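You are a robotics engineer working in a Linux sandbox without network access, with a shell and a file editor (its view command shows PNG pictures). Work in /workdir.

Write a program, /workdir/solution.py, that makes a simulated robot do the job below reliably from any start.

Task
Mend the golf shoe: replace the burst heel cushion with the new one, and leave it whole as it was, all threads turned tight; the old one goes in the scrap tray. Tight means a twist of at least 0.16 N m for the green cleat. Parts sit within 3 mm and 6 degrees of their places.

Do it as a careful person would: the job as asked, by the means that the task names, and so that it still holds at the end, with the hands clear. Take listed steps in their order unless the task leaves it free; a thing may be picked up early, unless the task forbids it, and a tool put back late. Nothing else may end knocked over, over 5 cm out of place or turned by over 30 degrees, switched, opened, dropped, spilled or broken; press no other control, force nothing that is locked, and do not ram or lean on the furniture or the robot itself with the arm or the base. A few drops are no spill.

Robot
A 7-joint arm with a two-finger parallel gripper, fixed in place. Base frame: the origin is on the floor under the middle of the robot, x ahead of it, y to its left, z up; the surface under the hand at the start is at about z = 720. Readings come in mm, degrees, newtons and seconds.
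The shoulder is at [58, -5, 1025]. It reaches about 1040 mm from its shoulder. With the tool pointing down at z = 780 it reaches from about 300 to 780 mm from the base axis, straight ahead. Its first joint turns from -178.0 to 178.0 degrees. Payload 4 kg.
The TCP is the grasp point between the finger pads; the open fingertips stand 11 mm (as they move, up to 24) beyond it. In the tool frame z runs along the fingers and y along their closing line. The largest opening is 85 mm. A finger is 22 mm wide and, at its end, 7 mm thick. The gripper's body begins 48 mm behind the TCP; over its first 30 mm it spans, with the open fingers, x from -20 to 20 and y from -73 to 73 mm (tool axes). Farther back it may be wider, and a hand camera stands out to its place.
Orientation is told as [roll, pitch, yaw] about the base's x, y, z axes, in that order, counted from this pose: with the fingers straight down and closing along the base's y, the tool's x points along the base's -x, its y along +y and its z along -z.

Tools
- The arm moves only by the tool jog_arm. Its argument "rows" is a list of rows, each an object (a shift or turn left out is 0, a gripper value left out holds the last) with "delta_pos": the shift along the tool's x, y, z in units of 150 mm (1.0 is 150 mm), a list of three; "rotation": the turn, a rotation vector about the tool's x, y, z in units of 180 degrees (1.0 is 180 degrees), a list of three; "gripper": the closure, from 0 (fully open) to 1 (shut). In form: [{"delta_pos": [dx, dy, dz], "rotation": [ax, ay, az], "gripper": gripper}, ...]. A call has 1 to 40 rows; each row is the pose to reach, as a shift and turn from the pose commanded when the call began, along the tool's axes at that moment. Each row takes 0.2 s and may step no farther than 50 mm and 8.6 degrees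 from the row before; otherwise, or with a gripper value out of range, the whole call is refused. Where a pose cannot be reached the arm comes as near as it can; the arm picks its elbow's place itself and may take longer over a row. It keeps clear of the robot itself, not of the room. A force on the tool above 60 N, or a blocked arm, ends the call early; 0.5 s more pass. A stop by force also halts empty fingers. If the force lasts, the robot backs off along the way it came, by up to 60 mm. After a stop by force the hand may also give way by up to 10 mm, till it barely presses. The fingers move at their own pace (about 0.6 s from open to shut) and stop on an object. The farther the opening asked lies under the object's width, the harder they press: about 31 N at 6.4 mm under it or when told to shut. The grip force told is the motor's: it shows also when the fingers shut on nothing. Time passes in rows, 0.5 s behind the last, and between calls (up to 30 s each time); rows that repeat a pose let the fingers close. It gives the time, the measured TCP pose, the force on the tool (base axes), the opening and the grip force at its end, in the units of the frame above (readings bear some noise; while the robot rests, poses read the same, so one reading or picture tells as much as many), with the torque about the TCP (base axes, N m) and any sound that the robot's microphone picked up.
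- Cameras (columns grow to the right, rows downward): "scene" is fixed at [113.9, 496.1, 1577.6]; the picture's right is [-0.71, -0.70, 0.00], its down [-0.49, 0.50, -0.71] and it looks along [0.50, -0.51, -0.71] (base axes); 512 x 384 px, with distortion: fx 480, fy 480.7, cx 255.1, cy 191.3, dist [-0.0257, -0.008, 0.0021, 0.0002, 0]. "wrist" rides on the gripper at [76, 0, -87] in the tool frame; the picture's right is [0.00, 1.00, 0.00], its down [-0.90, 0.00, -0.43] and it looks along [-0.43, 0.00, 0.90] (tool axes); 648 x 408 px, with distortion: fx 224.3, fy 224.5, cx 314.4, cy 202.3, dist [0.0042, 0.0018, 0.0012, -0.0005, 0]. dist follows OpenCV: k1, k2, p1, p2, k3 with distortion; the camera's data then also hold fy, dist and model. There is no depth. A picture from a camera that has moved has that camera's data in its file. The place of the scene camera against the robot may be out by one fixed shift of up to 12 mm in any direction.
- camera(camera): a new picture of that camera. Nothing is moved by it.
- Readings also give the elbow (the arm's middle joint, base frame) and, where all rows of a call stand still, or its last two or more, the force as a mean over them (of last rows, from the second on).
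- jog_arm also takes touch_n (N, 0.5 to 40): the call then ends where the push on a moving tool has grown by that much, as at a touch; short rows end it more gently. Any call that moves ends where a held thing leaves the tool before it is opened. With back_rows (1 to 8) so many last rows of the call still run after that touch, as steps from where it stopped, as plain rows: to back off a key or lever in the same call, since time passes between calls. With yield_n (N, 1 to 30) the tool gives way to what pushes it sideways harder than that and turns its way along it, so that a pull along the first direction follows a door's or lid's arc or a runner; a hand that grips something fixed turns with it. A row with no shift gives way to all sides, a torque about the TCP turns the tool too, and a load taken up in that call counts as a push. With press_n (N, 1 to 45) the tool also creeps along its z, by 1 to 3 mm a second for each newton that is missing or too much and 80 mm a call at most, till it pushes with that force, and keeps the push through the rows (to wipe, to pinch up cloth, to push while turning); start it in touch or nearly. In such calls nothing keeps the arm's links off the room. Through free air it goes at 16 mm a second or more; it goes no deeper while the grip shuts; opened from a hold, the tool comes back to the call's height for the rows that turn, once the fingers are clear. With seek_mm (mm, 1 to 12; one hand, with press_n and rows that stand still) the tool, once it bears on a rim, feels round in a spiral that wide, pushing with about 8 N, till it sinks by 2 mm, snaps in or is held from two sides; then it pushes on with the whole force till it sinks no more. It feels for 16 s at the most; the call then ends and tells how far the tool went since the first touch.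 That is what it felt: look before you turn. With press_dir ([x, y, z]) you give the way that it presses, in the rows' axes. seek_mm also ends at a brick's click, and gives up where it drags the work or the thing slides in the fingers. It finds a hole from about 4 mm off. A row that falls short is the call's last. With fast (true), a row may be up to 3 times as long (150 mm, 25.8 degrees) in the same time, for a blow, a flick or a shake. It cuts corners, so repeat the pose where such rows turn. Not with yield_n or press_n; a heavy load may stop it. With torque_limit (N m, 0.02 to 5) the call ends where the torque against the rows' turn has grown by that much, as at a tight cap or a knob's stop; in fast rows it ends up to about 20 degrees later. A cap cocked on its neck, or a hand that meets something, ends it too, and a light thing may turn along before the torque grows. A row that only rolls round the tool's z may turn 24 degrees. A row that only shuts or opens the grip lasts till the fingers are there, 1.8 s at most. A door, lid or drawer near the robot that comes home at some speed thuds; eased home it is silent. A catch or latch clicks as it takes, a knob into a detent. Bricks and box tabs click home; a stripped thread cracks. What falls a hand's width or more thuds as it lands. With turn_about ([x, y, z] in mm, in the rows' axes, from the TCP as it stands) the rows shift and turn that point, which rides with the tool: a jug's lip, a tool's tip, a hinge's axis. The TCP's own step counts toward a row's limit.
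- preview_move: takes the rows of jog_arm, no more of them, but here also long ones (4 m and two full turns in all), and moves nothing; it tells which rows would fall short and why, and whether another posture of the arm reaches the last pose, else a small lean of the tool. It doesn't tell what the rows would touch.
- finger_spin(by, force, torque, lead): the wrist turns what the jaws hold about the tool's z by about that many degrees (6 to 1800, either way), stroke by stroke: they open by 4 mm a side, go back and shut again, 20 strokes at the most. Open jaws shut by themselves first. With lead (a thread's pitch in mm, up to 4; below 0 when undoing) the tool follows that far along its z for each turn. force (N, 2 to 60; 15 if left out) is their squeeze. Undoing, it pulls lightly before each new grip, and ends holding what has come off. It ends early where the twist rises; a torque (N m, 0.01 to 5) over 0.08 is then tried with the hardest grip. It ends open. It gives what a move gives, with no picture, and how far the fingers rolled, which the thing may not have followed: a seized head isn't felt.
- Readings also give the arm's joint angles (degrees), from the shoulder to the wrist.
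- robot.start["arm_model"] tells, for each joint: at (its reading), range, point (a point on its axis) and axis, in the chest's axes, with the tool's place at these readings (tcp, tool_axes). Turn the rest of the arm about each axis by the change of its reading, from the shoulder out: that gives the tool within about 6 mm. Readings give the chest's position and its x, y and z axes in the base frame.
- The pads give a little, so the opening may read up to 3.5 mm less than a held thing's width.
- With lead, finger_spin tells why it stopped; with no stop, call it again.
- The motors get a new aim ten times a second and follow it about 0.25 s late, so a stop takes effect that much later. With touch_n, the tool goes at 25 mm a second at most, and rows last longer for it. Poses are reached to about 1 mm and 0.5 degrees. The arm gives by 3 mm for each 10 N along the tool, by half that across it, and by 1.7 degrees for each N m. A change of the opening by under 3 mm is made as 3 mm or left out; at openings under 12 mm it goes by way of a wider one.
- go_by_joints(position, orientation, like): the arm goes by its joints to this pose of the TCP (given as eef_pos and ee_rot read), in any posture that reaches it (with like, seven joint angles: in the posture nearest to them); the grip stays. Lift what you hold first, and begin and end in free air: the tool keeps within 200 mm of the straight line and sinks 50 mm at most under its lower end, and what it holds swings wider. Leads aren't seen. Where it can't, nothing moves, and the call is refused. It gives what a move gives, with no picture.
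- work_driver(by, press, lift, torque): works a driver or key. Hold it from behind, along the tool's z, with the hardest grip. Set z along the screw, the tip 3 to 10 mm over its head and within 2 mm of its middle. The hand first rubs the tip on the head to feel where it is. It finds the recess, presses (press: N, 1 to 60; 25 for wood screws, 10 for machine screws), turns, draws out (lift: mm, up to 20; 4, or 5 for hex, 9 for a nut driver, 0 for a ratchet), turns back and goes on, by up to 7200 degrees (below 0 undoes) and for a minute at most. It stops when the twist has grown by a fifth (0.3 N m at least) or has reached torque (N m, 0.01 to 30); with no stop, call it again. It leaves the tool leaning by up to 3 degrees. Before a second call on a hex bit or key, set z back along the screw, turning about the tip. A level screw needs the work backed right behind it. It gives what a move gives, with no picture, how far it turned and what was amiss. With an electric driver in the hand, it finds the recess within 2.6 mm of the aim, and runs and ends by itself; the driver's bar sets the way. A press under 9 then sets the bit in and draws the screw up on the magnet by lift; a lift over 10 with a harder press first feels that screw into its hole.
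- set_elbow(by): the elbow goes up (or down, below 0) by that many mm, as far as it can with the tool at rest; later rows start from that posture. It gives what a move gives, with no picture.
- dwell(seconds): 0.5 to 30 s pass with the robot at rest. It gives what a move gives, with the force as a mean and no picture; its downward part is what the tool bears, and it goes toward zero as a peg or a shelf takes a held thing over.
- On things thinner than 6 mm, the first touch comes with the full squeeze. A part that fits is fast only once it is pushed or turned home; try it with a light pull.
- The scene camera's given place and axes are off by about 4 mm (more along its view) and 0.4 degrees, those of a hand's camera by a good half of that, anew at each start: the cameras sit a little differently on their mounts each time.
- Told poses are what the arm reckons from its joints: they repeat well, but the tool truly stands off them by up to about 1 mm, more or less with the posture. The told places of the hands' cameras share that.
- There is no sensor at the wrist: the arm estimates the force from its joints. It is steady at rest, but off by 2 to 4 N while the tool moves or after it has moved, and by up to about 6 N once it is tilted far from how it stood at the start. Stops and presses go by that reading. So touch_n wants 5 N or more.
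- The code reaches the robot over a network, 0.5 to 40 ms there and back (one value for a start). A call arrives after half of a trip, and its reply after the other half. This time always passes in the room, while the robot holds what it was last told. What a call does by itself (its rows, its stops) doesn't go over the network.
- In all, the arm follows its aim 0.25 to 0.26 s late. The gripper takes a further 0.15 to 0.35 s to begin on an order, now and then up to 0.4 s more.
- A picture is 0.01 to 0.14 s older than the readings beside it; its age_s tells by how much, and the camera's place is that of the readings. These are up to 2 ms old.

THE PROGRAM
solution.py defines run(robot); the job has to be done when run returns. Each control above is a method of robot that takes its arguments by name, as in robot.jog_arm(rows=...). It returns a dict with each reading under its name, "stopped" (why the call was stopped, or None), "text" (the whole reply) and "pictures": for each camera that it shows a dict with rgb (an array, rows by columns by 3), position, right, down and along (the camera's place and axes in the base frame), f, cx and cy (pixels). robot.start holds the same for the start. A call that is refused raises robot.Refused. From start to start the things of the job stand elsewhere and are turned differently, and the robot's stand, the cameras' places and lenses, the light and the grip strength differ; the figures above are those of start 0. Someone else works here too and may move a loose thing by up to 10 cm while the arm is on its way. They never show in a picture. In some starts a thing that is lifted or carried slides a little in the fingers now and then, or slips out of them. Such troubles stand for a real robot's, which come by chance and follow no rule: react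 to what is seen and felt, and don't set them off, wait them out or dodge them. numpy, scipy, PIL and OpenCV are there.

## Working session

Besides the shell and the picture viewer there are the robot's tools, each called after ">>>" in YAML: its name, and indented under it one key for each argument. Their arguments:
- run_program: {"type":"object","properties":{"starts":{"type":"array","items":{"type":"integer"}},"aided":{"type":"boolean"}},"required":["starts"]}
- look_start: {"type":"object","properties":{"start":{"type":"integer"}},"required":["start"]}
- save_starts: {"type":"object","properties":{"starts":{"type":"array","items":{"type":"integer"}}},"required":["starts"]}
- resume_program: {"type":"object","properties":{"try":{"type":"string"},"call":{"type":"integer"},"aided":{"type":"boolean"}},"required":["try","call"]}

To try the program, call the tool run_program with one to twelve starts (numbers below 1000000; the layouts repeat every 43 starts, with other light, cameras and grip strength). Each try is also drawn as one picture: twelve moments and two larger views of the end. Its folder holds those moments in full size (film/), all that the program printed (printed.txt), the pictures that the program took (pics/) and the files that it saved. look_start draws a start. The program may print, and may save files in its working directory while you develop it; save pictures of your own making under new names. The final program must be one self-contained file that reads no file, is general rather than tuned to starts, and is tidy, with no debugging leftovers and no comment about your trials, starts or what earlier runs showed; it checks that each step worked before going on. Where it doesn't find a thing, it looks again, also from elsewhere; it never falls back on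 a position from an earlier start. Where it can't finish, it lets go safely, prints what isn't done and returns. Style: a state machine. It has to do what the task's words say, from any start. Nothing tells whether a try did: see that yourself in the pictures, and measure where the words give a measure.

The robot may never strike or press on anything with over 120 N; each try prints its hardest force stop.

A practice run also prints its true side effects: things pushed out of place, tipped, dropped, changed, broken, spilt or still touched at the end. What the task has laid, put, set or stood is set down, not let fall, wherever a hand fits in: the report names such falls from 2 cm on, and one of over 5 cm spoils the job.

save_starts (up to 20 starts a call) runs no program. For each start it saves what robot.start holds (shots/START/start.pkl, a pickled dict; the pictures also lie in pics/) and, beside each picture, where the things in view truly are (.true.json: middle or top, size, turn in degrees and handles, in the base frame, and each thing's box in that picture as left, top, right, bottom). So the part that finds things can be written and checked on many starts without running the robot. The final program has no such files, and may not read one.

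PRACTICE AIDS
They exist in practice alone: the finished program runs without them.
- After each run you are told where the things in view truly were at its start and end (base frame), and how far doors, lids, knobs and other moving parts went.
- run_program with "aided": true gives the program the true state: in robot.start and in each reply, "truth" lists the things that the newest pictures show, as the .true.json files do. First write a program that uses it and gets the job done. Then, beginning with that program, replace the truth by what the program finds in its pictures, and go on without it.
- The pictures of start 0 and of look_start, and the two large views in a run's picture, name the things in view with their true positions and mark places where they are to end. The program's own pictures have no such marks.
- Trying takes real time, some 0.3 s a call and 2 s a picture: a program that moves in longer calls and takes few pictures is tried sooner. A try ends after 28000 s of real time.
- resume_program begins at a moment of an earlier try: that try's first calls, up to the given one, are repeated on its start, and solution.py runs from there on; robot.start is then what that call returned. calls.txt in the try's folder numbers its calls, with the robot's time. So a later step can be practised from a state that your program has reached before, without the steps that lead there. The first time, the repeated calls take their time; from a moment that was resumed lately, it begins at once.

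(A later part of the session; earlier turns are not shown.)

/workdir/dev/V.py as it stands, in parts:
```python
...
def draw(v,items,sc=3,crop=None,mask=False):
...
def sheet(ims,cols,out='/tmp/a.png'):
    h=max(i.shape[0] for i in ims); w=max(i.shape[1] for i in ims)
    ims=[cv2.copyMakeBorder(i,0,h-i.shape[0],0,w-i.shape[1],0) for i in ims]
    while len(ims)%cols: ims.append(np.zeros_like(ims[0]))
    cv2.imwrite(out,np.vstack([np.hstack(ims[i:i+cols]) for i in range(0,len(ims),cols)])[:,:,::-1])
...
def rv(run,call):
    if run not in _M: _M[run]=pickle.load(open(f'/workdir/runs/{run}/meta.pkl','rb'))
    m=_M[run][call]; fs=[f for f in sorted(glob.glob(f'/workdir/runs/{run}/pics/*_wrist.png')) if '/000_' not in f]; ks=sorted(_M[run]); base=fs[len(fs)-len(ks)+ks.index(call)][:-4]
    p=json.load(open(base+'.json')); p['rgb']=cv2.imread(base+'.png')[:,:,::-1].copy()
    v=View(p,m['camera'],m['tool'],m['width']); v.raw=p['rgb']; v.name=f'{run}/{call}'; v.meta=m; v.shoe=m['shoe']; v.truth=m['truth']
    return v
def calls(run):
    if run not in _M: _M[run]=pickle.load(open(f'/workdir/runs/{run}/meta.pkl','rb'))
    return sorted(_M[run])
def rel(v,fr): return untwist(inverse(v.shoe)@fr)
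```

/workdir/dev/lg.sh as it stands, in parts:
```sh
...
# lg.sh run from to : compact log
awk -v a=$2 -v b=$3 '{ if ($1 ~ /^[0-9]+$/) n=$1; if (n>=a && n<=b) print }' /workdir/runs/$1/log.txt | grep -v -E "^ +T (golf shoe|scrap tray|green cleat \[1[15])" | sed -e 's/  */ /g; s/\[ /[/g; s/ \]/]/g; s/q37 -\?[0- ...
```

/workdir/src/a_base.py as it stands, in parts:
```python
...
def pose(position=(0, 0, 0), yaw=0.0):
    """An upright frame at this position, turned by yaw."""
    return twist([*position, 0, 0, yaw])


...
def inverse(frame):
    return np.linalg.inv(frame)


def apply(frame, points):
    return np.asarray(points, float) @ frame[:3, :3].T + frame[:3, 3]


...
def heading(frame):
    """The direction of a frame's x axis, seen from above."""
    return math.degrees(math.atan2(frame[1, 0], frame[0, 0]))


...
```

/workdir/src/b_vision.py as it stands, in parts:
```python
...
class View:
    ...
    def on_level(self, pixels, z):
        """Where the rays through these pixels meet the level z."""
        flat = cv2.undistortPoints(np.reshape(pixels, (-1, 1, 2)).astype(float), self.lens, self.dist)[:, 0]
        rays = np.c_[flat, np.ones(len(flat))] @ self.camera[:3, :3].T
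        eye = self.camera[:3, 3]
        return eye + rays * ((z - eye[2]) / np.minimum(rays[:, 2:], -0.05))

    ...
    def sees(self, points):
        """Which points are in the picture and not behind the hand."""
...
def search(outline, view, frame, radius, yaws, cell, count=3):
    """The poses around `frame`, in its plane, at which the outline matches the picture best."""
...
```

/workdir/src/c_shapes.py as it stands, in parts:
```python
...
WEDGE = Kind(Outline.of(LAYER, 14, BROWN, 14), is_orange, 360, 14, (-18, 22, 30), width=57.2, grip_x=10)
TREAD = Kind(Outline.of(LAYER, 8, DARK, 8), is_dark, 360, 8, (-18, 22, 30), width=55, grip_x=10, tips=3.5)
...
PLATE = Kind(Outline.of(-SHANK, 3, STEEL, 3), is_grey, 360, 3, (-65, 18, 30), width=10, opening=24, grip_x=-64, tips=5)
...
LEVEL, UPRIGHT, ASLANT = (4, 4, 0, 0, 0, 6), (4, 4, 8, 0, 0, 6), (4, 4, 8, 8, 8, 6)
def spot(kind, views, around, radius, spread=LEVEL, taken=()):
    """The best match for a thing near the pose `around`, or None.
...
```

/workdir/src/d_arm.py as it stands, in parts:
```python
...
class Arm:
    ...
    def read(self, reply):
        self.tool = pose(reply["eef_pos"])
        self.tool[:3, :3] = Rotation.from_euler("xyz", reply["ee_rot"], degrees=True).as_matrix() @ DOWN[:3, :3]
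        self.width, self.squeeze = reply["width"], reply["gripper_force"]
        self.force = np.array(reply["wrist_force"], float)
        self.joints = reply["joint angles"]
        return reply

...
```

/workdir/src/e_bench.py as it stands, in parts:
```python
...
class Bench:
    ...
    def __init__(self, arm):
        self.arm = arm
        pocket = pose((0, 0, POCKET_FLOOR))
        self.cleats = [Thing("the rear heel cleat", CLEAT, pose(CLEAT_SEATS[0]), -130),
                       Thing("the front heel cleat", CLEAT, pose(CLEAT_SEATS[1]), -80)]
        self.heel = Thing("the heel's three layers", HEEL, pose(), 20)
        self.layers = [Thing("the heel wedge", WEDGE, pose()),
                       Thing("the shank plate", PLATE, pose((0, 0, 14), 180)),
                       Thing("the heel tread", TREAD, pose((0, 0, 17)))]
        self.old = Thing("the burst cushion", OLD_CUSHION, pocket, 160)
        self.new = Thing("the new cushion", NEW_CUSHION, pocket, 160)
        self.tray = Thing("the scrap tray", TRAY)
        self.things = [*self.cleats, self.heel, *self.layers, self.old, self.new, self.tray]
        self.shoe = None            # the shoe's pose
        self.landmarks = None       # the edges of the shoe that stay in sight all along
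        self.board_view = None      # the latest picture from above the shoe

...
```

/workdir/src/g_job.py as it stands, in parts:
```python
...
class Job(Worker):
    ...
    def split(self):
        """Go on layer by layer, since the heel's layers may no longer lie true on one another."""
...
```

```bash
cd /workdir && for s in 12; do echo "=== $s"; grep -v "  T " runs/018_start$s/log.txt | tail -62 | sed -e 's/  */ /g; s/\[ /[/g; s/ \]/]/g; s/q37 -\?[0-9]* //' | cut -c1-170 | grep -v picture; done;  echo; grep -v "  T " runs/018_start33/log.txt | tail -110 | head -70 | sed -e 's/  */ /g; s/\[ /[/g; s/ \]/]/g; s/q37 -\?[0-9]* //' | cut -c1-170 | grep -v picture
```

```text
=== 12
== deliver the heel's three layers (call 179, real 952)
== insert the heel's three layers (call 179, real 952)
180 414s jog 3 [504.3 -187.3 881.2] [-0.2 -0.2 90.] F [0.7 -1. -3.1] w 57.3 33.7 -52 
STAGED DROP ['fit', 'three', 'z20'] [102.16 -128.97 20.]
181 415s jog 4 [503.2 -186.7 965.9] [-0.4 -0.1 90.] F [2. 0.2 -1.1] w 80.3 0.1 -55 heard: thud
== recover the heel's three layers (call 181, real 961)
182 416s jog 1 [503.2 -186.7 965.9] [-0.4 -0.1 90.1] F [1.9 0.1 -0.6] w 70.6 0.1 -55 
183 417s jog 3 [503.9 -187.2 1011.4] [-0.4 0. 90.] F [0.1 -0.4 -0.3] w 70.6 0.0 -56 
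== locate the heel's three layers (call 183, real 964)
184 418s jog 4 [632.5 -134. 965.] [0.4 0. 90.1] F [1.6 -0.1 0.] w 85.0 0.1 -66 
185 419s jog 1 [632.1 -134.3 964.5] [0.3 -0.1 90.1] F [1.9 0.1 -0.3] w 85.0 0.1 -66 
 watch_shoe True [632.64 -84.46 860.65] -89.90
== split the heel's three layers (call 186, real 968)
== begin_task the heel tread (call 186, real 968)
== locate the heel tread (call 186, real 968)
187 420s jog 1 [633. -134.9 965.7] [0.2 -0.1 90.1] F [1.3 -0.3 -0.5] w 85.0 0.0 -66 
188 421s jog 1 [632.8 -134.6 965.6] [-0.2 0.2 90.1] F [1.9 -0.5 -0.4] w 85.0 0.0 -66 
 watch_shoe True [632.78 -84.26 860.65] -89.91
 spot r110 n1 A [139.24 0.76 57.39 -6.22 -1.73 -179.71] sup 0.62 seen 0.73
== grasp the heel tread (call 189, real 971)
190 426s jog 20 [633.2 -190.9 980.7] [-0.1 0. -141.] F [1.4 1.3 -1.4] w 70.6 0.0 56 
191 428s jog 8 [633.8 -213.4 986.6] [0.2 0. -89.6] F [0. 0.1 0.1] w 70.6 0.1 105 
192 429s jog 2 [668.2 -178.3 1011.8] [0.1 -0.1 -89.8] F [0.7 -0.9 -0.7] w 70.6 0.0 102 
194 430s jog 2 [634.6 -213.1 988.] [0.3 0.1 -89.7] F [0.9 0.9 0.] w 70.6 0.1 105 
 spot r25 n2 U None
 spot r25 n2 A None
== locate the heel tread (call 195, real 983)
196 435s jog 20 [633. -157.6 971.9] [0. -0.1 141.5] F [0.9 -0.8 0.1] w 85.0 0.1 -18 
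197 437s jog 8 [632.4 -134.7 965.6] [-0.1 -0.1 90.1] F [0.7 0.5 -0.3] w 85.0 0.1 -67 
198 438s jog 1 [632.6 -134.4 965.5] [0. -0.1 90.3] F [0.6 0.4 -0.5] w 85.0 0.0 -67 
 watch_shoe True [632.84 -84.6 860.65] -89.91
 spot r110 n1 A [139.27 0.85 57.31 -5.82 -1.03 -179.79] sup 0.57 seen 0.73
== grasp the heel tread (call 199, real 992)
200 443s jog 20 [633.7 -191.3 980.2] [0. -0.2 -141.2] F [0.8 1. -0.6] w 70.6 0.1 55 
201 445s jog 8 [634.3 -213.8 987.1] [-0.1 -0.1 -89.8] F [1.9 0.1 -0.8] w 70.6 0.1 105 
202 446s jog 2 [668.2 -179.5 1011.9] [-0.2 -0.3 -90.] F [1.1 -1.7 -0.6] w 70.6 0.0 102 
204 447s jog 2 [634.4 -213.1 988.] [0. -0.1 -89.9] F [0.6 -0.2 0.1] w 70.6 0.1 105 
 spot r25 n2 U None
 spot r25 n2 A None
== locate the heel tread (call 205, real 1000)
206 452s jog 20 [633.5 -157.7 972.5] [0. -0.1 141.4] F [0.7 -0.7 -0.2] w 85.0 0.1 -18 
207 454s jog 8 [632.8 -134.2 965.2] [0.1 0.2 89.9] F [1.1 0.4 -0.9] w 85.0 0.0 -67 
208 455s jog 1 [632.9 -134.3 965.3] [0.1 0.2 90.1] F [1.2 0.4 -1.1] w 85.0 0.0 -66 
 watch_shoe True [632.84 -84.53 860.65] -89.91
210 457s jog 3 [634.6 -231.6 975.2] [-0.1 -0.3 90.2] F [1.2 0.1 0.1] w 85.0 0.1 -59 
 spot r260 n1 A None
212 458s jog 3 [613.8 -351.4 975.4] [0. -0.3 90.2] F [0.9 0.2 -0.3] w 85.0 0.1 -51 
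 spot r260 n1 A None
214 460s jog 5 [542.8 -151.4 975.3] [-0.1 0. 90.2] F [0.4 -0.1 -0.4] w 85.0 0.0 -62 
 spot r260 n1 A [61.98 87.05 -132.19 -6.87 -7.6 87.08] sup 0.60 seen 1.00
== grasp the heel tread (call 215, real 1018)

170 414s jog 9 {'touch_n': 15} [376.3 181.3 800.] [0.1 0. 91.2] F [-1.2 -0.4 -0.6] w 34.4 43.5 -104 
== deliver the new cushion (call 170, real 943)
== park the new cushion (call 170, real 943)
171 415s jog 5 [376. 181.3 964.8] [0.1 0.1 91.1] F [0.6 -0.7 1.3] w 34.4 43.6 -113 
 see_hold False [4.67 -1.29 -30.84 24.06 21.35 88.4]
173 419s jog 18 [524.3 369.3 965.1] [-7.3 -22.7 -178.] F [-0.4 -0.1 1.7] w 34.4 43.8 -33 
174 421s jog 8 [524.7 369.1 783.6] [-2. -28.7 179.6] F [-0.3 -0.2 1.] w 34.4 43.9 -31 
175 423s jog 5 {'touch_n': 6.0} [524.6 369.1 765.9] [-1.9 -28.7 179.6] F [0. -0.2 3.] w 34.4 43.3 -30 stopped in row 5: TOUCH
176 425s jog 6 [525.4 369.4 964.] [-7. -22.6 -178.3] F [0.2 -0.7 0.1] w 34.4 43.6 -33 
177 429s jog 18 [633.8 64.5 964.4] [0.2 0.2 89.6] F [-1.3 1.4 0.3] w 34.4 43.9 -87 
 watch_shoe True [632.92 114.56 859.35] -90.41
== park the new cushion (call 178, real 976)
 see_hold False [4.69 -1.86 -30.82 24.03 21.38 88.41]
180 434s jog 20 [562.8 132.3 964.6] [-0.6 -12.6 -153.] F [1.2 0.3 0.1] w 34.4 43.8 9 
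181 438s jog 20 [491.1 199.1 965.] [-1.4 -25.1 -35.7] F [0.8 0.2 1.8] w 34.4 44.3 77 
182 440s jog 6 [470.1 218.7 964.6] [-1.6 -28.9 -0.3] F [0. -0.6 0.8] w 34.4 43.6 99 
183 442s jog 8 [469.3 218.8 782.5] [-1.5 -28.8 -0.4] F [0.1 0.8 1.9] w 34.4 43.7 42 
184 444s jog 5 {'touch_n': 6.0} [470.3 218.5 766.2] [-1.5 -28.8 -0.6] F [-1.1 -0.8 2.5] w 34.4 43.6 37 stopped in row 5: TOUCH
185 445s jog 6 [469.2 219.7 963.6] [-1.6 -29. -0.5] F [-1. 0.6 -0.1] w 34.4 44.0 98 
186 450s jog 20 [540.5 152.7 965.2] [-0.9 -16.4 -118.2] F [-0.5 0.5 1.5] w 34.4 43.6 33 
187 454s jog 20 [610.9 85.8 965.4] [0. -3.6 124.9] F [-1. -0.1 0.4] w 34.4 44.2 -55 
188 456s jog 6 [632.5 65.5 965.1] [-0.2 0.4 89.5] F [-0.7 -0.4 0.1] w 34.4 43.9 -87 
 watch_shoe True [633.31 114.68 859.35] -90.41
== park the new cushion (call 189, real 1016)
 see_hold False [8.48 -1.7 -31.18 23.71 21.71 88.52]
191 461s jog 20 [560.7 132.5 965.4] [-0.4 -12.8 -153.1] F [1.1 -1. 0.6] w 34.4 43.8 9 
192 465s jog 20 [487.4 199.1 965.] [-1.1 -25.3 -36.2] F [1.5 -0.6 0.5] w 34.4 43.9 76 
193 467s jog 6 [465.6 219. 964.4] [-1.4 -29. -0.8] F [0.9 -1.5 1.5] w 34.4 43.9 98 
194 469s jog 8 [466.1 218.6 781.2] [-1.3 -28.8 -0.9] F [-0.4 0.1 1.2] w 34.4 43.6 40 
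195 471s jog 5 {'touch_n': 6.0} [466.1 219.1 764.7] [-1.3 -28.8 -0.9] F [-0.7 -0.5 2.9] w 34.4 43.7 36 stopped in row 5: TOUCH
196 473s jog 6 [466. 218. 964.3] [-1.3 -29.1 -0.4] F [-0.8 0. -0.1] w 34.4 43.2 98 
197 477s jog 20 [538.9 151.5 964.3] [-0.7 -16.4 -117.9] F [0. 0.1 0.2] w 34.4 43.2 32 
198 482s jog 20 [612.1 85.3 964.4] [-0.4 -3.7 125.1] F [-0.9 0.4 1.2] w 34.4 43.6 -56 
199 484s jog 6 [633.6 65. 964.5] [0.1 -0.1 89.9] F [-1. -0.3 1.9] w 34.4 43.6 -88 
 watch_shoe True [634.06 114.92 859.35] -90.41
== park the new cushion (call 200, real 1055)
 see_hold False [8.48 -1.7 -31.18 23.71 21.71 88.52]
202 488s jog 20 [561.1 131.6 964.1] [-0.1 -12.7 -153.1] F [0.6 -0.5 0.7] w 34.4 43.9 8 
203 493s jog 20 [488.6 198.4 964.6] [-0.8 -25.5 -35.9] F [1.1 -0.4 1.4] w 34.4 43.9 76 
204 494s jog 6 [467.2 218.4 964.] [-1.5 -29.1 -0.6] F [0.2 -1.4 1.1] w 34.4 43.9 98 
205 497s jog 8 [467.5 218.6 781.] [-1.4 -28.9 -0.7] F [-0.5 -0.6 1.7] w 34.4 44.2 41 
206 498s jog 5 {'touch_n': 6.0} [467.6 219. 760.6] [-0.9 -29.2 -0.9] F [-1.2 -0.4 5.1] w 34.4 43.7 34 
207 499s jog 8 {'touch_n': 6.0} [467.3 218.7 760.5] [-0.7 -29.5 -0.9] F [-1.3 0.2 2.9] w 34.4 44.1 33 stopped in row 3: TOUCH
208 501s jog 6 [469. 220.5 964.3] [-1. -29. -0.8] F [-0.7 -0.3 0.7] w 34.4 43.6 97 
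209 506s jog 20 [542.1 152.8 963.9] [-0.8 -17. -118.1] F [0.4 1.7 0.5] w 34.4 43.7 31 
210 510s jog 20 [613.9 86. 964.6] [0.4 -3.9 125.] F [-1. 0.1 1.2] w 34.4 43.2 -57 
211 512s jog 6 [635.8 65.8 964.3] [0.4 0.4 89.4] F [-0.8 0.8 1.] w 34.4 43.7 -89 
 watch_shoe True [633.72 114.96 859.35] -90.41
== park the new cushion (call 212, real 1095)
 see_hold False [8.48 -1.7 -31.18 23.71 21.71 88.52]
214 517s jog 20 [562.7 132.6 963.7] [-0.4 -12.9 -153.4] F [1. -0.3 1.3] w 34.4 44.0 7 
215 521s jog 20 [489.8 199. 963.9] [-1. -25. -36.1] F [0.7 0.1 0.9] w 34.4 44.2 75 
216 523s jog 6 [467.5 218.8 964.6] [-1.2 -28.8 -0.6] F [0.6 -0.6 0.7] w 34.4 43.8 97 
217 525s jog 8 [466.8 218.2 780.7] [-1.1 -28.6 -0.7] F [-0.5 0.8 1.7] w 34.4 43.6 42 
218 527s jog 5 {'touch_n': 6.0} [467.1 218.7 759.1] [-1.4 -29. -0.6] F [0.1 0.3 2.4] w 34.4 43.4 36 
219 528s jog 8 {'touch_n': 6.0} [466.8 218.7 759.1] [-1.4 -29. -0.6] F [-0.2 0.7 3.2] w 34.4 43.6 35 stopped in row 3: TOUCH
220 530s jog 6 [467.5 218.1 963.8] [-1.6 -28.7 -0.4] F [-0.1 0. -0.4] w 34.4 43.3 97 
221 534s jog 20 [539.9 151.2 964.1] [-0.8 -16.2 -118.1] F [-0.1 0.1 1.4] w 34.4 43.7 31 
222 539s jog 20 [612.4 84.5 963.4] [-0.2 -3.8 124.8] F [-2.2 0.7 1.] w 34.4 43.4 -57 
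223 541s jog 6 [633.9 64.7 963.4] [0.2 0.2 89.7] F [-0.8 0.1 1.5] w 34.4 43.9 -89 
```

```bash
cd /workdir && cat > /tmp/s.py <<'E'
import glob,re
for f in sorted(glob.glob('/workdir/runs/*/log.txt')):
    L=open(f).read().split('\n')
    for i,l in enumerate(L):
        if l.startswith('== recover'):
            staged=any('STAGED' in x for x in L[max(0,i-4):i])
            what=l[11:].split(' (')[0]
            prev=[x for x in L[:i] if x.startswith('==')][-1].split()[1]
            key={'rear':'green cleat','front':'green cleat','burst':'burst','new':'new cush',"heel's":'heel|plate'}.get(what.split()[1],what.split()[-1])
            T=[];seen=False
            for x in L[i:i+120]:
                if ' T ' in x: T.append(x); seen=True
                elif seen: 
                    if len([y for y in L[i:L.index(x,i)] if y.startswith('== locate')])>0 and False: break
                    break
            print(f.split('/')[-2],'STAGED' if staged else 'REAL',what,prev,re.sub(' +',' ',L[i-1])[:75], '|', 'thud' in ''.join(L[i-2:i+4]))
E
python3 /tmp/s.py | grep REAL
```

```text
016_start0 REAL the front heel cleat park 184 417s jog 5 [529.4 73.2 885.8] [ 0. 30.3 -171.9] F [-0.6 -1.4 -1.2] w 0. | True
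016_start2 REAL the burst cushion scrap 83 300s jog 5 [617.6 332.8 975.3] [-0.2 0.2 89.7] F [-0.8 0.6 0.6] w 0.0 33 | True
016_start26 REAL the burst cushion scrap 101 320s jog 13 [ 713.4 -200.1 969.6] [ 0. 3.4 74.8] F [2.3 1.9 0.5] w 0.0  | True
017_start17 REAL the heel's three layers lift 64 283s jog 9 {'touch_n': 15} [684.3 254.8 920.7] [-0.1 0.1 90. ] F [-0.1 0 | False
017_start7 REAL the new cushion park 139 383s jog 12 [504.1 452.7 966.7] [ -2.6 30.1 -91.2] F [-0.9 2.1 1.5] w 0 | False
018_start13 REAL the burst cushion scrap 93 320s jog 5 [631.4 314.5 973.9] [ 0.1 0.1 89.9] F [ 0.9 0.5 -0.3] w 0.0 3 | True
018_start20 REAL the heel's three layers insert 151 382s jog 5 [ 502.6 -173.8 939.5] [ 0.1 0.1 89.5] F [ 0.8 0.4 -0.5] w 1. | False
```

```bash
cd /workdir && cat > /tmp/s.py <<'E'
exec(open('/workdir/dev/V.py').read())
import time
from multiprocessing import Pool
K={'black heel tread':TREAD,'grey shank plate':PLATE,'orange heel wedge':WEDGE}
def job(a):
    r,k=a; v=rv(r,k); out=[]
    if v.shoe is None or v.width<80: return out
    T={t['name']:t for t in v.truth if 'centre' in t}
    if not all(n in T for n in K): return out
    c=apply(inverse(v.shoe),T['black heel tread']['centre'])
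    if np.linalg.norm(c-[0,0,20])<6: return out
    high=v.tool[2,3]-v.shoe[2,3]>110
    for n,kind in K.items():
        c=np.array(T[n]['centre']); cs=apply(inverse(v.shoe),c)
        if not v.sees(c[None])[0]: continue
        t=time.time()
        if high:
            pt=v.on_level([[314,120]],v.shoe[2,3]-131)[0]
            f=spot(kind,[v],pose(pt),260,ASLANT)
        else:
            fits=[spot(kind,[v],v.shoe@pose((60,0,h)),110,ASLANT) for h in range(-5,56,15)]
            f=max(filter(None,fits),key=lambda f:f.support,default=None)
            if f is None and cs[2]<-40: continue
        out.append(f"{r} {k} {'board' if high else 'shoe'} {n.split()[-1]} true {cs.round(0)} {T[n]['yaw']-heading(v.shoe):.0f} tilt {T[n]['tilt']} -> "+('None' if f is None else f"{rel(v,f.pose).round(0)} sup {f.support:.2f} seen {f.seen:.2f}")+f" {time.time()-t:.1f}s")
    return out
jobs=[]
for s in (28,12,13,8,26,31,5,16,20):
    r=f'018_start{s}'; L=open(f'/workdir/runs/{r}/log.txt').read()
    import re
    c0=int(re.search(r'== split.*?call (\d+)',L).group(1))
    jobs+=[(r,k) for k in calls(r) if c0<=k<c0+32]
with Pool(8) as p:
    for o in p.map(job,jobs):
        for l in o: print(l[9:])
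E
nproc; OMP_NUM_THREADS=1 python3 /tmp/s.py
```

```text
2
28 77 shoe tread true [  68. -125. -115.] -2 tilt 18 -> [139.   1.  57.   8.  -0. 180.] sup 0.59 seen 0.73 3.5s
28 80 shoe tread true [  67. -125. -115.] -2 tilt 18 -> [139.   0.  57.   8.   2. 180.] sup 0.57 seen 0.73 3.3s
28 90 shoe tread true [  67. -125. -115.] -2 tilt 18 -> [ 139.    1.   56.   -9.   -2. -180.] sup 0.58 seen 0.73 3.4s
28 100 shoe tread true [  68. -125. -115.] -2 tilt 18 -> [139.   1.  56.   9.   0. 180.] sup 0.57 seen 0.73 3.4s
12 186 shoe tread true [  93. -128. -110.] -6 tilt 0 -> [139.   1.  56.   7.   0. 180.] sup 0.57 seen 0.73 3.3s
12 189 shoe tread true [  93. -128. -110.] -6 tilt 0 -> [ 139.    1.   57.   -7.   -3. -180.] sup 0.62 seen 0.73 3.5s
12 199 shoe tread true [  94. -128. -110.] -6 tilt 0 -> [ 140.    1.   57.   -6.   -1. -180.] sup 0.57 seen 0.73 3.4s
12 211 board tread true [  93. -128. -110.] -6 tilt 0 -> [  26.  -40. -128.   -0.  -12.  173.] sup 0.61 seen 1.00 1.5s
12 211 board plate true [ 114. -130. -111.] -6 tilt 0 -> None 0.9s
12 211 board wedge true [  93. -128. -124.] -6 tilt 0 -> None 1.5s
12 213 board tread true [  93. -128. -110.] -6 tilt 0 -> [ 147.   -9. -118.  -20.  -21.   90.] sup 0.57 seen 1.00 1.5s
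12 213 board plate true [ 114. -130. -111.] -6 tilt 0 -> None 1.0s
12 213 board wedge true [  93. -128. -124.] -6 tilt 0 -> None 1.5s
12 215 board tread true [  93. -128. -110.] -6 tilt 0 -> [  62.   86. -131.   -7.   -8.   87.] sup 0.60 seen 1.00 1.5s
12 215 board plate true [ 114. -130. -111.] -6 tilt 0 -> None 0.9s
12 215 board wedge true [  93. -128. -124.] -6 tilt 0 -> None 1.5s
13 205 board tread true [  60. -142. -116.] -25 tilt 20 -> [  62. -142. -121.   21.   -4.  -26.] sup 0.89 seen 1.00 1.5s
13 205 board plate true [  84. -139. -113.] -25 tilt 21 -> None 0.9s
13 205 board wedge true [  75.  -94. -122.] -21 tilt 0 -> [  80.  -89. -135.   37.   -9.  -16.] sup 0.61 seen 1.00 1.5s
13 230 board tread true [-281. -128. -126.] 1 tilt 0 -> None 1.6s
13 230 board plate true [  80. -148. -115.] -24 tilt 16 -> [  61. -140. -125.   -3.  -21.  154.] sup 0.88 seen 1.00 0.9s
13 230 board wedge true [  75.  -93. -123.] -21 tilt 0 -> [  77.  -91. -129.   25.   -5.  -18.] sup 0.74 seen 1.00 1.5s
8 159 shoe tread true [ 47. -17.  42.] -1 tilt 7 -> [ 48. -18.  37.   4.   5.  -1.] sup 0.87 seen 1.00 3.5s
8 159 shoe plate true [ 69. -17.  39.] -1 tilt 7 -> None 2.7s
8 159 shoe wedge true [ 45. -13.  29.] -3 tilt 7 -> None 3.6s
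8 162 shoe tread true [ 47. -17.  42.] -1 tilt 7 -> [ 48. -17.  38.   4.   4.  -1.] sup 0.90 seen 1.00 3.5s
8 162 shoe plate true [ 69. -17.  39.] -1 tilt 7 -> None 2.6s
8 162 shoe wedge true [ 45. -13.  29.] -3 tilt 7 -> None 3.5s
8 183 shoe plate true [ 69. -17.  39.] -1 tilt 7 -> [ 47. -17.  33.   7.  -3. 178.] sup 0.95 seen 1.00 2.3s
8 183 shoe wedge true [ 44. -13.  29.] -3 tilt 7 -> None 3.6s
26 81 shoe tread true [  81. -128. -109.] -4 tilt 0 -> [ 138.    2.   57.   -8.   -3. -180.] sup 0.58 seen 0.73 3.4s
26 86 board tread true [  81. -128. -109.] -4 tilt 0 -> [  84. -129. -109.   -1.   -2.   -4.] sup 0.93 seen 1.00 1.5s
26 86 board plate true [ 102. -130. -110.] -4 tilt 0 -> None 1.0s
26 86 board wedge true [  81. -128. -123.] -4 tilt 0 -> None 1.5s
26 109 shoe tread true [-267. -129. -126.] -0 tilt 0 -> [139.   1.  57.   7.  -0. 180.] sup 0.57 seen 0.73 3.2s
26 111 board tread true [-268. -129. -126.] -0 tilt 0 -> [ -11.  -36. -135.  -11.    3.   -0.] sup 0.61 seen 1.00 1.6s
26 111 board plate true [ 102. -130. -110.] -4 tilt 0 -> [  82. -128. -116.   -1.    0.  176.] sup 0.95 seen 1.00 0.9s
26 111 board wedge true [  80. -127. -123.] -4 tilt 0 -> None 1.6s
31 82 board tread true [  67. -127. -110.] -6 tilt 0 -> [  68. -127. -113.   -0.    1.   -5.] sup 0.95 seen 1.00 1.0s
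31 82 board plate true [  88. -130. -111.] -6 tilt 0 -> None 0.6s
31 82 board wedge true [  68. -130. -124.] -9 tilt 0 -> None 0.9s
31 107 board tread true [-278. -130. -127.] 0 tilt 0 -> [ -10.  -35. -136.  -10.    0.   -1.] sup 0.58 seen 1.00 1.5s
31 107 board plate true [  88. -130. -111.] -6 tilt 0 -> [  67. -128. -117.   -0.    1.  174.] sup 0.98 seen 1.00 0.9s
31 107 board wedge true [  68. -130. -124.] -8 tilt 0 -> None 1.6s
5 86 board tread true [  91. -126. -108.] -3 tilt 0 -> [  94. -129. -109.    1.   -2.   -3.] sup 0.99 seen 1.00 1.0s
5 86 board plate true [ 113. -127. -109.] -3 tilt 0 -> None 0.6s
5 86 board wedge true [  91. -126. -122.] -3 tilt 0 -> None 0.9s
5 111 board tread true [-280. -127. -125.] 0 tilt 0 -> [ 114.  -34. -128.  -18.   -7.  175.] sup 0.58 seen 1.00 1.3s
5 111 board plate true [ 106. -126. -109.] -5 tilt 0 -> [  85. -126. -116.   -1.    2.  175.] sup 1.00 seen 1.00 0.8s
5 111 board wedge true [  84. -124. -122.] -5 tilt 0 -> None 1.2s
16 184 shoe tread true [21.  1. 44.] -4 tilt 0 -> [22.  0. 40. -1. -1. -4.] sup 0.86 seen 1.00 3.5s
16 184 shoe plate true [42.  0. 43.] -4 tilt 0 -> None 2.6s
16 184 shoe wedge true [21.  1. 30.] -4 tilt 0 -> None 3.5s
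16 187 shoe tread true [21.  1. 44.] -4 tilt 0 -> [22.  0. 41. -0. -1. -4.] sup 0.82 seen 1.00 3.0s
16 187 shoe plate true [42.  0. 43.] -4 tilt 0 -> None 1.8s
16 187 shoe wedge true [21.  1. 30.] -4 tilt 0 -> None 2.2s
20 161 board tread true [  80. -119. -109.] -17 tilt 0 -> [  81. -121. -110.   -4.   -3.  -17.] sup 0.79 seen 1.00 1.0s
20 161 board plate true [ 101. -125. -110.] -17 tilt 0 -> None 0.7s
20 161 board wedge true [  83. -145. -123.] -5 tilt 0 -> [  83. -146. -130.    2.   -1.   -5.] sup 0.58 seen 1.00 0.9s
20 186 board tread true [-277. -129. -126.] 0 tilt 0 -> None 0.4s
20 186 board plate true [ 101. -126. -110.] -17 tilt 0 -> [  80. -122. -114.   -3.   -1.  163.] sup 0.98 seen 1.00 0.2s
20 186 board wedge true [  83. -145. -123.] -5 tilt 0 -> None 0.4s
```

```bash
cd /workdir && for s in 26 31 5 16 20 13 8; do echo "=== $s"; awk '/^== split/{p=1} p' runs/018_start$s/log.txt | grep -E "^==|spot|see_hold|feel_top" | grep -v -E "begin_task|end_task|deliver|lift" | sed -e 's/  */ /g; s/\[ /[/g; s/ \]/]/g; s/(call.*//; s/== //; s/the heel//; s/the shank//' | sed -E 's/(\.[0-9])[0-9]([] ])/\1\2/g' | head -32 | tr '\n' ';' | cut -c1-1500; echo; done
```

```text
=== 26
split 's three layers ;locate  tread ; spot r260 n1 A [83.6 -129.1 -108.6 -0.1 -1.8 -3.7] sup 0.9 seen 1.00;grasp  tread ; spot r25 n2 U [81.4 -129.1 -113.7 -0. -0. -4.1] sup 0.8 seen 0.91; spot r25 n2 A [81.7 -129.1 -113.1 -0.1 -0.9 -4.1] sup 0.8 seen 0.91; spot r4 n1 A [81.1 -129. -113.3 -0.3 -0.9 -4.2] sup 0.8 seen 1.00;park  tread ; see_hold True [11.7 0.3 -27.6 0.0 -1.9 -0.6];locate  plate ; spot r260 n1 A [81.7 -128.3 -115.7 -1.2 0.4 175.5] sup 0.9 seen 1.00;grasp  plate ; spot r25 n2 U [81.1 -128.1 -115.3 -0. 0. 175.5] sup 0.9 seen 0.89; spot r25 n2 A [81.1 -128.1 -115.2 -0.4 1.9 175.4] sup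 0.9 seen 0.89; spot r4 n1 A [80.8 -128.6 -116.3 -1.1 1.0 175.4] sup 0.7 seen 0.94;park  plate ; see_hold True [-63.6 -0.1 -30.2 0.0 0.3 -0.2];locate  wedge ; spot r260 n1 A [82.6 -128.4 -127.3 0.0 -4.4 -4.3] sup 1.0 seen 1.00;grasp  wedge ; spot r25 n2 U [81.2 -128.3 -130.3 -0. -0. -4.3] sup 1.0 seen 0.91; spot r25 n2 A [81.5 -128.4 -129.9 -0.3 -0.7 -4.4] sup 0.9 seen 0.91;grasp the burst cushion ; spot r25 n2 U [0.1 -0.3 -5.4 -0. -0. 0.2] sup 0.9 seen 0.85; spot r25 n2 A [0.2 -0.4 -5.3 -0.5 -0.5 0.3] sup 0.9 seen 0.85; spot r4 n1 A [-0.4 -0.4 -5.8 -0.1 -0.0 0.4] sup 0.9 seen 1.00;scrap the burst cushion ; spot r260 n1 L [-236.4 25.0 -131. -0. 0. 179.9] sup 0.8 seen 0.86;check_scrap the burst cushion ; spot r260 n1 L [-236.8 25.4 -131. 0. -0. -179.9] sup 0.7 seen 0.92;locate the new cushion ; spot r260 n1 A [225.9 -39.7 -135.1 5.8 -9.8 -66.1] sup 1.0 seen 1.00;

=== 31
split 's three layers ;locate  tread ; spot r260 n1 A [68.3 -126.9 -113.3 -0.2 0.5 -5.0] sup 0.9 seen 1.00;grasp  tread ; spot r25 n2 U [67.8 -127.7 -113.9 -0. -0. -5.9] sup 0.8 seen 0.93; spot r25 n2 A [67.7 -127.7 -113.9 -1.0 0.1 -5.9] sup 0.8 seen 0.93; spot r4 n1 A [67.7 -128.0 -114. 0.9 -0.3 -5.4] sup 0.8 seen 1.00;park  tread ; see_hold True [12.2 0.7 -28.2 -0.1 -2.1 -0.3];locate  plate ; spot r260 n1 A [67.3 -127.8 -116.9 -0.2 0.6 173.8] sup 0.9 seen 1.00;grasp  plate ; spot r25 n2 U [66.5 -128.0 -116.6 -0. 0. 173.9] sup 0.7 seen 0.90; spot r25 n2 A [66.3 -127.9 -116.9 -1.5 -0.7 173.8] sup 0.7 seen 0.90; spot r4 n1 A [66.3 -127.7 -116.3 -2.3 1.5 174.1] sup 0.7 seen 0.92;park  plate ; see_hold True [-63.7 0.2 -29.2 -0.0 -0.6 -0.0];locate  wedge ; spot r260 n1 A [69.2 -130.7 -128.0 -0.7 -4.8 -8.4] sup 1.0 seen 1.00;grasp  wedge ; spot r25 n2 U [67.8 -130.8 -130.6 -0. -0. -8.3] sup 0.9 seen 0.92; spot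 r25 n2 A [68.2 -130.9 -130.0 0.4 -1.0 -8.6] sup 1.0 seen 0.92;grasp the burst cushion ; spot r25 n2 U [-0.4 -0.4 -6.2 -0. -0. 0.3] sup 0.8 seen 0.86; spot r25 n2 A [0.6 -0.0 -5.0 -6.2 -3.8 179.7] sup 0.8 seen 0.85; spot r4 n1 A [-1.2 -0.5 -6.7 0.2 -1.1 179.5] sup 0.8 seen 1.00;scrap the burst cushion ; spot r260 n1 L [-235.8 23.1 -131. 0. -0. -179.9] sup 0.9 seen 1.00;check_scrap the burst cushion ; spot r260 n1 L [-235.4 22.9 -131. 0. -0. -179.9] sup 1.0 seen 1.00;locate the new cushion ; spot r260 n1 A [291.2 12.5 -141.2 -1.0 -13.5 -156.5] sup 1.0 seen 1.00;

=== 5
split 's three layers ;locate  tread ; spot r260 n1 A [93.7 -128.6 -108.6 0.0 -2.2 -3.4] sup 0.9 seen 1.00;grasp  tread ; spot r25 n2 U [92.0 -128.7 -113.0 -0. -0. -3.4] sup 0.8 seen 0.92; spot r25 n2 A [92.2 -128.7 -112.7 -0.3 -0.5 -3.5] sup 0.8 seen 0.92; spot r4 n1 A [92.3 -128.8 -112.8 -0.0 -0.8 -3.3] sup 0.8 seen 1.00;park  tread ; see_hold True [12.2 0.9 -28.3 -0.0 -2.7 -1.1];locate  plate ; spot r260 n1 A [84.5 -126.3 -115.9 -0.8 1.8 174.6] sup 1.0 seen 1.00;grasp  plate ; spot r25 n2 U [84.5 -126.5 -116.1 -0. 0. 174.7] sup 0.9 seen 0.90; spot r25 n2 A [84.5 -126.5 -116.1 -0.6 0.6 174.7] sup 0.9 seen 0.90; spot r4 n1 A [84.1 -126.4 -116.0 -1.2 -0.0 174.6] sup 0.7 seen 0.90;park  plate ; see_hold True [-64.4 0.1 -29.2 -0.0 -0.4 -0.0];locate  wedge ; spot r260 n1 A [84.9 -126.5 -128.4 -0.6 -4.1 -5.2] sup 1.0 seen 1.00;grasp  wedge ; spot r25 n2 U [84.7 -126.9 -130.1 -0. -0. -5.2] sup 1.0 seen 0.91; spot r25 n2 A [84.9 -127.0 -129.6 -0.8 -0.7 -5.2] sup 1.0 seen 0.91;grasp the burst cushion ; spot r25 n2 U [0.3 -0.0 -5.0 -0. -0. 0.0] sup 0.9 seen 0.86; spot r25 n2 A [0.4 -0.2 -4.9 -1.1 -0.2 0.2] sup 0.9 seen 0.86; spot r4 n1 A [-1. 0.0 -6.2 0.2 2.4 0.0] sup 0.9 seen 1.00;scrap the burst cushion ;recover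 the burst cushion ;locate the burst cushion ; spot r110 n1 A [0.1 -0.6 -2.3 -1.3 4.7 1.5] sup 0.8 seen 1.00; spot r110 n1 A [2.2 -0.7 0.0 -1.6 1.2 1.6] sup 0.8 seen 1.00; spot r110 n1 A [6.0 -0.5 4.8 -0.4 -3.7 0.9] sup 0.7 seen 1.00;

=== 16
split 's three layers ;locate  tread ; spot r110 n1 A [22.1 0.2 40.6 -0.5 -0.6 -3.7] sup 0.8 seen 1.00; spot r110 n1 A [23.3 0.2 41.4 3.5 -0.0 -2.9] sup 0.7 seen 1.00; spot r110 n1 A [27.5 0.0 42.5 -3.1 4.7 -3.8] sup 0.7 seen 1.00;grasp  tread ; spot r25 n2 U [21.5 0.1 40.0 -0. -0. -3.5] sup 0.7 seen 0.91; spot r25 n2 A [21.6 0.2 40.1 0.3 -0.5 -3.5] sup 0.7 seen 0.91; spot r4 n1 A [21.7 0.3 40.1 0.3 -0.3 -3.6] sup 0.9 seen 1.00;park  tread ; see_hold True [12.4 0.7 -27.5 0.3 -1.6 -0.4];park  tread ; see_hold True [12.5 0.5 -28.8 0.4 0.3 -1.2];locate  plate ; spot r260 n1 A [91.8 -130.6 -118.3 -1.8 -1.0 -179.1] sup 0.9 seen 0.92;grasp  plate ; spot r25 n2 U [91.0 -129.8 -115.5 0. -0. -178.6] sup 0.9 seen 0.88; spot r25 n2 A [90.9 -129.8 -115.6 0.8 -1.7 -178.7] sup 0.9 seen 0.88; spot r4 n1 A [91.2 -129.6 -115.9 0.3 -0.5 -178.4] sup 0.7 seen 0.93;park  plate ; see_hold True [-64.1 0.0 -30.0 -0.0 -0.8 -0.0];locate  wedge ; spot r260 n1 A [92.5 -129.3 -129.9 7. -1.7 2.5] sup 0.9 seen 1.00;grasp  wedge ; spot r25 n2 U [91.8 -129.7 -130.5 -0. -0. 1.4] sup 0.9 seen 0.91; spot r25 n2 A [92.1 -129.7 -130.1 0.1 -0.8 1.3] sup 1.0 seen 0.91;grasp  wedge ; spot r25 n2 U [91.8 -129.7 -130.6 -0. -0. 1.3] sup 0.9 seen 0.91; spot r25 n2 A [92.0 -129.8 -130.1 -0.3 -0.8 1.3] sup 0.9 seen 0.91; spot r4 n1 A [91.8 -129.6 -130.3 -0.0 -0.5 1.3] sup 0.9 seen 1.00;insert  wedge ; see_hold True [9.9 0.5 -22.5 0.0 0.5 -0.5];

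=== 20
split 's three layers ;locate  tread ; spot r260 n1 A [80.9 -121.1 -110.4 -4.2 -2.8 -16.8] sup 0.7 seen 1.00;grasp  tread ; spot r25 n2 U [79.5 -120.3 -114.0 -0. -0. -16.8] sup 0.8 seen 0.92; spot r25 n2 A [79.6 -120.3 -113.6 -0.4 -0.6 -16.9] sup 0.8 seen 0.92; spot r4 n1 A [79.8 -120.1 -113.4 0.5 -0.9 -16.6] sup 0.8 seen 1.00;park  tread ; see_hold True [11.1 0.2 -29.2 0.1 1.4 -1.3];locate  plate ; spot r260 n1 A [80.4 -121.5 -113.8 -2.5 -0.2 163.1] sup 0.9 seen 1.00;grasp  plate ; spot r25 n2 U [79.5 -121.1 -115.5 -0. 0. 162.9] sup 0.9 seen 0.90; spot r25 n2 A [79.4 -121.1 -115.6 -0.7 -0.3 162.9] sup 0.9 seen 0.90; spot r4 n1 A [79.4 -121.0 -115.8 -1.0 1.1 162.9] sup 0.8 seen 0.85;park  plate ; see_hold True [-64.4 -0.2 -30.9 -0.1 -2.0 0.3];locate  wedge ; spot r260 n1 A [82.1 -146.6 -128.9 -3.0 -2.8 -4.7] sup 1.0 seen 1.00;grasp  wedge ; spot r25 n2 U [81.7 -145.9 -130.6 -0. -0. -4.9] sup 1.0 seen 0.91; spot r25 n2 A [81.9 -146.0 -130.2 -0.9 -0.6 -5.0] sup 1.0 seen 0.91;grasp  wedge ; spot r25 n2 U [82.0 -146.1 -130.7 -0. -0. -4.9] sup 0.9 seen 0.91; spot r25 n2 A [82.1 -146.2 -130.4 -0.5 -0.5 -4.9] sup 0.9 seen 0.91; spot r4 n1 A [81.7 -145.8 -130.6 0.0 -0.4 -4.9] sup 0.9 seen 1.00;insert  wedge ; see_hold True [10.2 0.3 -22.7 0.1 0.5 -0.9]; see_hold True [10.1 0.3 -22.6 0.0 0.6 -0.9];check_seat  wedge ; feel_top -0.10;grasp  plate ;

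=== 13
split 's three layers ;locate  tread ; spot r260 n1 A [62.1 -141.6 -121. 21.0 -3.3 -25.7] sup 0.8 seen 1.00;grasp  tread ; spot r25 n2 U None; spot r25 n2 A [61.4 -141.1 -121.1 19. -3.7 -25.1] sup 0.8 seen 0.92; spot r4 n1 A [60.8 -143.5 -113.6 -0.3 -0.5 -25.0] sup 0.9 seen 1.00;park  tread ; see_hold False [9.1 0. -27.4 -18.4 -0.7 -0.1];locate  plate ; spot r260 n1 A [61. -140.2 -124.7 -2.7 -20.9 153.6] sup 0.8 seen 1.00;grasp  plate ; spot r25 n2 U None; spot r25 n2 A [60.3 -138.0 -122.1 -3.2 -21.9 154.2] sup 0.9 seen 0.50; spot r4 n1 A None;locate  plate ; spot r260 n1 A [61.6 -138.5 -122.8 -0.7 -19.0 153.9] sup 0.9 seen 1.00;grasp  plate ; spot r25 n2 U None; spot r25 n2 A None;locate  plate ; spot r260 n1 A [61.6 -138.2 -121.8 -1.4 -19.7 153.9] sup 0.9 seen 1.00;grasp  plate ; spot r25 n2 U [60.8 -138.6 -122.5 -0. 0. 155.3] sup 0.6 seen 0.50; spot r25 n2 A [60.4 -138.5 -121.7 -3.3 -22.0 154.2] sup 0.9 seen 0.50; spot r4 n1 A None;locate  plate ; spot r260 n1 A [61.2 -138.4 -122.9 -1.1 -18.2 154.0] sup 0.9 seen 1.00;grasp  plate ; spot r25 n2 U None; spot r25 n2 A None;locate  plate ;

=== 8
split 's three layers ;locate  tread ; spot r110 n1 A [36.9 -18.1 32.5 0.8 -8.1 0.7] sup 0.7 seen 1.00; spot r110 n1 A [48.1 -17.2 37.6 4.2 3.9 -0.8] sup 0.9 seen 1.00; spot r110 n1 A [57.3 -14.1 47.9 -8.0 4.4 -0.6] sup 0.5 seen 1.00;grasp  tread ; spot r25 n2 U None; spot r25 n2 A [47.6 -17.3 36.9 5.2 4.4 -0.9] sup 0.8 seen 0.92; spot r4 n1 A [47.5 -17.4 36.9 5.5 4.1 -1.1] sup 0.9 seen 1.00;park  tread ; see_hold False [11.9 0.2 -27.1 -5.6 -6.4 -0.1];locate  plate ; spot r110 n1 A [47.5 -16.6 33.3 7.1 -2.6 178.2] sup 0.9 seen 1.00; spot r110 n1 A [47.5 -16.6 33.4 7.1 -2.9 178.2] sup 0.9 seen 1.00; spot r110 n1 A [47.5 -16.6 33.5 7.1 -3.0 178.2] sup 0.9 seen 1.00;grasp  plate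 ; spot r25 n2 U [46.7 -16.0 33.8 -0. 0. 178.1] sup 0.5 seen 0.88; spot r25 n2 A [47.4 -16.2 35.0 6.9 -10.4 177.8] sup 0.9 seen 0.89; spot r25 n2 U None; spot r25 n2 A [46.8 -16.4 33.8 6.8 -9.7 178.0] sup 0.9 seen 0.51; spot r4 n1 A None;locate  plate ; spot r110 n1 A [47.5 -16.4 33.0 7.4 -2.5 178.1] sup 0.9 seen 1.00; spot r110 n1 A [47.5 -16.4 33.1 7.4 -2.9 178.1] sup 0.9 seen 1.00; spot r110 n1 A [47.5 -16.4 33.2 7.4 -3.3 178.1] sup 0.9 seen 1.00;grasp  plate ; spot r25 n2 U [46.6 -16.1 34.1 -0. 0. 178.0] sup 0.5 seen 0.88; spot r25 n2 A [47.6 -16.3 35.5 8.4 -10.6 177.5] sup 0.9 seen 0.89; spot r25 n2 U None; spot r25 n2 A [46.6 -16.8 33.2 7.4 -9.6 178.1] sup 0.9 seen 0.51; spot r4 n1 A None;locate  plate ;
```

```bash
cd /workdir && cp -r src bak/src_018 && awk '/^== split/{p=1} p' runs/018_start16/log.txt | grep -v picture | sed -e 's/  */ /g; s/\[ /[/g; s/ \]/]/g; s/q37 -\?[0-9]* //' | cut -c1-150 | grep -v -E "golf shoe|scrap tray|green cleat|cushion" | sed -n 14,62p
```

```text
 spot r110 n1 A [23.35 0.27 41.4 3.54 -0.02 -2.9] sup 0.76 seen 1.00
 spot r110 n1 A [27.51 0.05 42.51 -3.19 4.72 -3.83] sup 0.70 seen 1.00
== grasp the heel tread (call 187, real 945)
188 425s jog 1 [632.6 -17.4 970.] [-0.1 -0.1 86.] F [-0.7 1. 0.6] w 69.9 0.0 -83 
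189 426s jog 2 [594.5 -49.6 994.9] [-0.3 -0.3 86.] F [-1.3 -0.6 -0.6] w 69.9 0.0 -79 
191 427s jog 2 [633.1 -16.9 970.1] [0. 0. 86.] F [-2. -1.2 -1.1] w 69.9 0.0 -83 
 spot r25 n2 U [21.5 0.19 40.01 -0. -0. -3.55] sup 0.76 seen 0.91
 spot r25 n2 A [21.62 0.2 40.17 0.36 -0.57 -3.59] sup 0.77 seen 0.91
193 428s jog 2 [633. -16.8 940.6] [0. 0. 86.5] F [-0.1 -0.1 0.9] w 69.9 0.1 -82 
194 429s jog 4 {'touch_n': 6.0} [632.1 -17. 924.3] [0. 0. 86.5] F [0.5 -1. -0.2] w 69.9 0.1 -82 
 spot r4 n1 A [21.7 0.34 40.19 0.33 -0.36 -3.61] sup 0.99 seen 1.00
196 431s jog 1 [632.8 -17.1 924.7] [-0.1 0. 86.5] F [0.3 -0.8 -0.3] w 54.8 38.9 -82 
== lift the heel tread (call 196, real 959)
197 433s jog 9 {'touch_n': 15} [632.7 -16.9 966.8] [-0.1 0. 86.5] F [-1.6 -0.2 -1.6] w 54.8 39.3 -82 
== deliver the heel tread (call 197, real 969)
== park the heel tread (call 197, real 969)
 see_hold True [12.43 0.78 -27.55 0.34 -1.62 -0.46]
199 435s jog 4 [502.9 -88.5 966.] [-0.3 1.8 90.6] F [-1.6 -0.2 -0.9] w 54.8 39.2 -70 
200 437s jog 8 [503.4 -89. 787.3] [-0.3 1.7 90.5] F [-1.2 -0.2 -1.4] w 54.8 39.2 -64 
201 439s jog 5 {'touch_n': 6.0} [503.9 -89.1 771.6] [-0.3 1.8 90.6] F [0.7 -0.5 -0.9] w 54.8 39.5 -64 stopped in row 5: TOUCH
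202 441s jog 6 [503.8 -88.7 965.4] [-0.2 1.8 90.6] F [-1.8 0.4 0.4] w 54.8 39.4 -70 
203 442s jog 4 [633.3 -36.1 965.2] [0.2 -0.1 89.8] F [-1.5 -0.4 -0.7] w 54.4 39.1 -77 
204 443s jog 1 [633. -35.8 965.4] [0.1 -0.1 89.8] F [-1.5 0.1 -0.4] w 54.4 38.9 -77 
 watch_shoe True [633.14 14.82 860.55] -90.09
== park the heel tread (call 205, real 996)
 see_hold True [12.58 0.5 -28.84 0.42 0.34 -1.22]
207 445s jog 6 [502.7 -233. 965.7] [-0.5 -0.6 91.2] F [0. 0. 0.8] w 54.4 39.3 -50 
208 447s jog 8 [503. -233.5 788.3] [-0.5 -0.5 91.1] F [-0.8 -0.7 -0.5] w 54.4 38.9 -44 
209 448s jog 5 {'touch_n': 6.0} [503.3 -233.9 765.9] [-0.4 -0.5 91.1] F [-0.5 -0.4 0.4] w 54.4 39.2 -44 
210 450s jog 8 {'touch_n': 6.0} [503.5 -234. 756.3] [-0.4 -0.5 91.1] F [-0.5 -0.8 0.4] w 54.4 39.0 -43 stopped in row 6: TOUCH
211 451s jog 1 [503.6 -234. 756.4] [-0.4 -0.5 91.1] F [-0.5 -0.9 0.9] w 70.3 0.0 -43 
212 452s jog 3 [503.2 -233.8 801.4] [-0.5 -0.4 91.1] F [-1. -0.3 0.7] w 70.3 0.1 -45 
== end_task the heel tread (call 212, real 1008)
== begin_task the shank plate (call 212, real 1008)
== locate the shank plate (call 212, real 1008)
 T orange heel wedge [91. -129. -123.5] -89.0 0
 T grey shank plate [112. -128. -110.5] -89.0 0
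 T black heel tread [237. -128.8 -126.5] -90.0 0
213 454s jog 5 [503. -232.3 965.7] [-0.5 -0.4 91.1] F [-0.6 -0.8 -0.6] w 70.3 0.1 -50 
214 456s jog 6 [633.2 -34.8 964.8] [0.1 0.3 89.9] F [-0.5 -0.9 -0.1] w 85.3 0.1 -77 
215 456s jog 1 [633.3 -34.9 964.7] [0. 0.1 89.9] F [-0.2 -0.5 -0.1] w 85.3 0.1 -77 
 watch_shoe True [633.18 14.84 860.55] -90.09
217 458s jog 1 [633.9 7.9 975.6] [-0.1 0.1 89.9] F [-1.5 0.1 -0.5] w 85.3 0.0 -82 
 spot r260 n1 A [91.88 -130.66 -118.38 -1.81 -1.05 -179.12] sup 0.97 seen 0.92
== grasp the shank plate (call 218, real 1016)
219 463s jog 20 [539.9 -98. 968.1] [0.2 0.1 -141.1] F [-0.8 -0.7 0.7] w 24.4 0.0 47 
220 465s jog 8 [502.4 -140.6 965.7] [0.2 -0.3 -89.2] F [-1.1 0.9 -0.4] w 24.4 0.0 100 
221 467s jog 6 [503.7 -140.6 815.3] [0. -0.1 -89.3] F [-1.2 -0.3 0.8] w 24.4 0.0 95 
222 468s jog 2 [467.6 -104.9 840.5] [0.2 -0.2 -89.2] F [-1.2 -0.6 -0.1] w 24.4 0.0 92 
```

```bash
cd /workdir && cat > /tmp/s.py <<'E'
exec(open('/workdir/dev/V.py').read())
r='018_start16'
ims=[draw(rv(r,k),[],sc=2)[100:700,350:950] for k in (187,195,198,205)]
sheet(ims,4)
for k in (187,195,198,205):
    v=rv(r,k); print(k,[(t['name'].split()[-1],apply(inverse(v.shoe),t['centre']).round(1)) for t in v.truth if 'centre' in t and t['name'].split()[-1] in('wedge','plate','tread')])
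E
python3 /tmp/s.py
```

```text
187 [('wedge', array([20.8,  1. , 30.5])), ('plate', array([41.8,  0. , 43.5])), ('tread', array([20.8,  1. , 44.5]))]
195 [('wedge', array([21. ,  1. , 30.5])), ('plate', array([42. ,  0.1, 43.5])), ('tread', array([21. ,  1. , 44.5]))]
198 [('wedge', array([21. ,  1. , 72.5])), ('plate', array([42. , -0.9, 85.5])), ('tread', array([20. ,  1. , 86.5]))]
205 [('wedge', array([  91.2, -128.9, -123.5])), ('plate', array([ 112.2, -127.8, -110.5])), ('tread', array([39. ,  0.1, 83.5]))]
```

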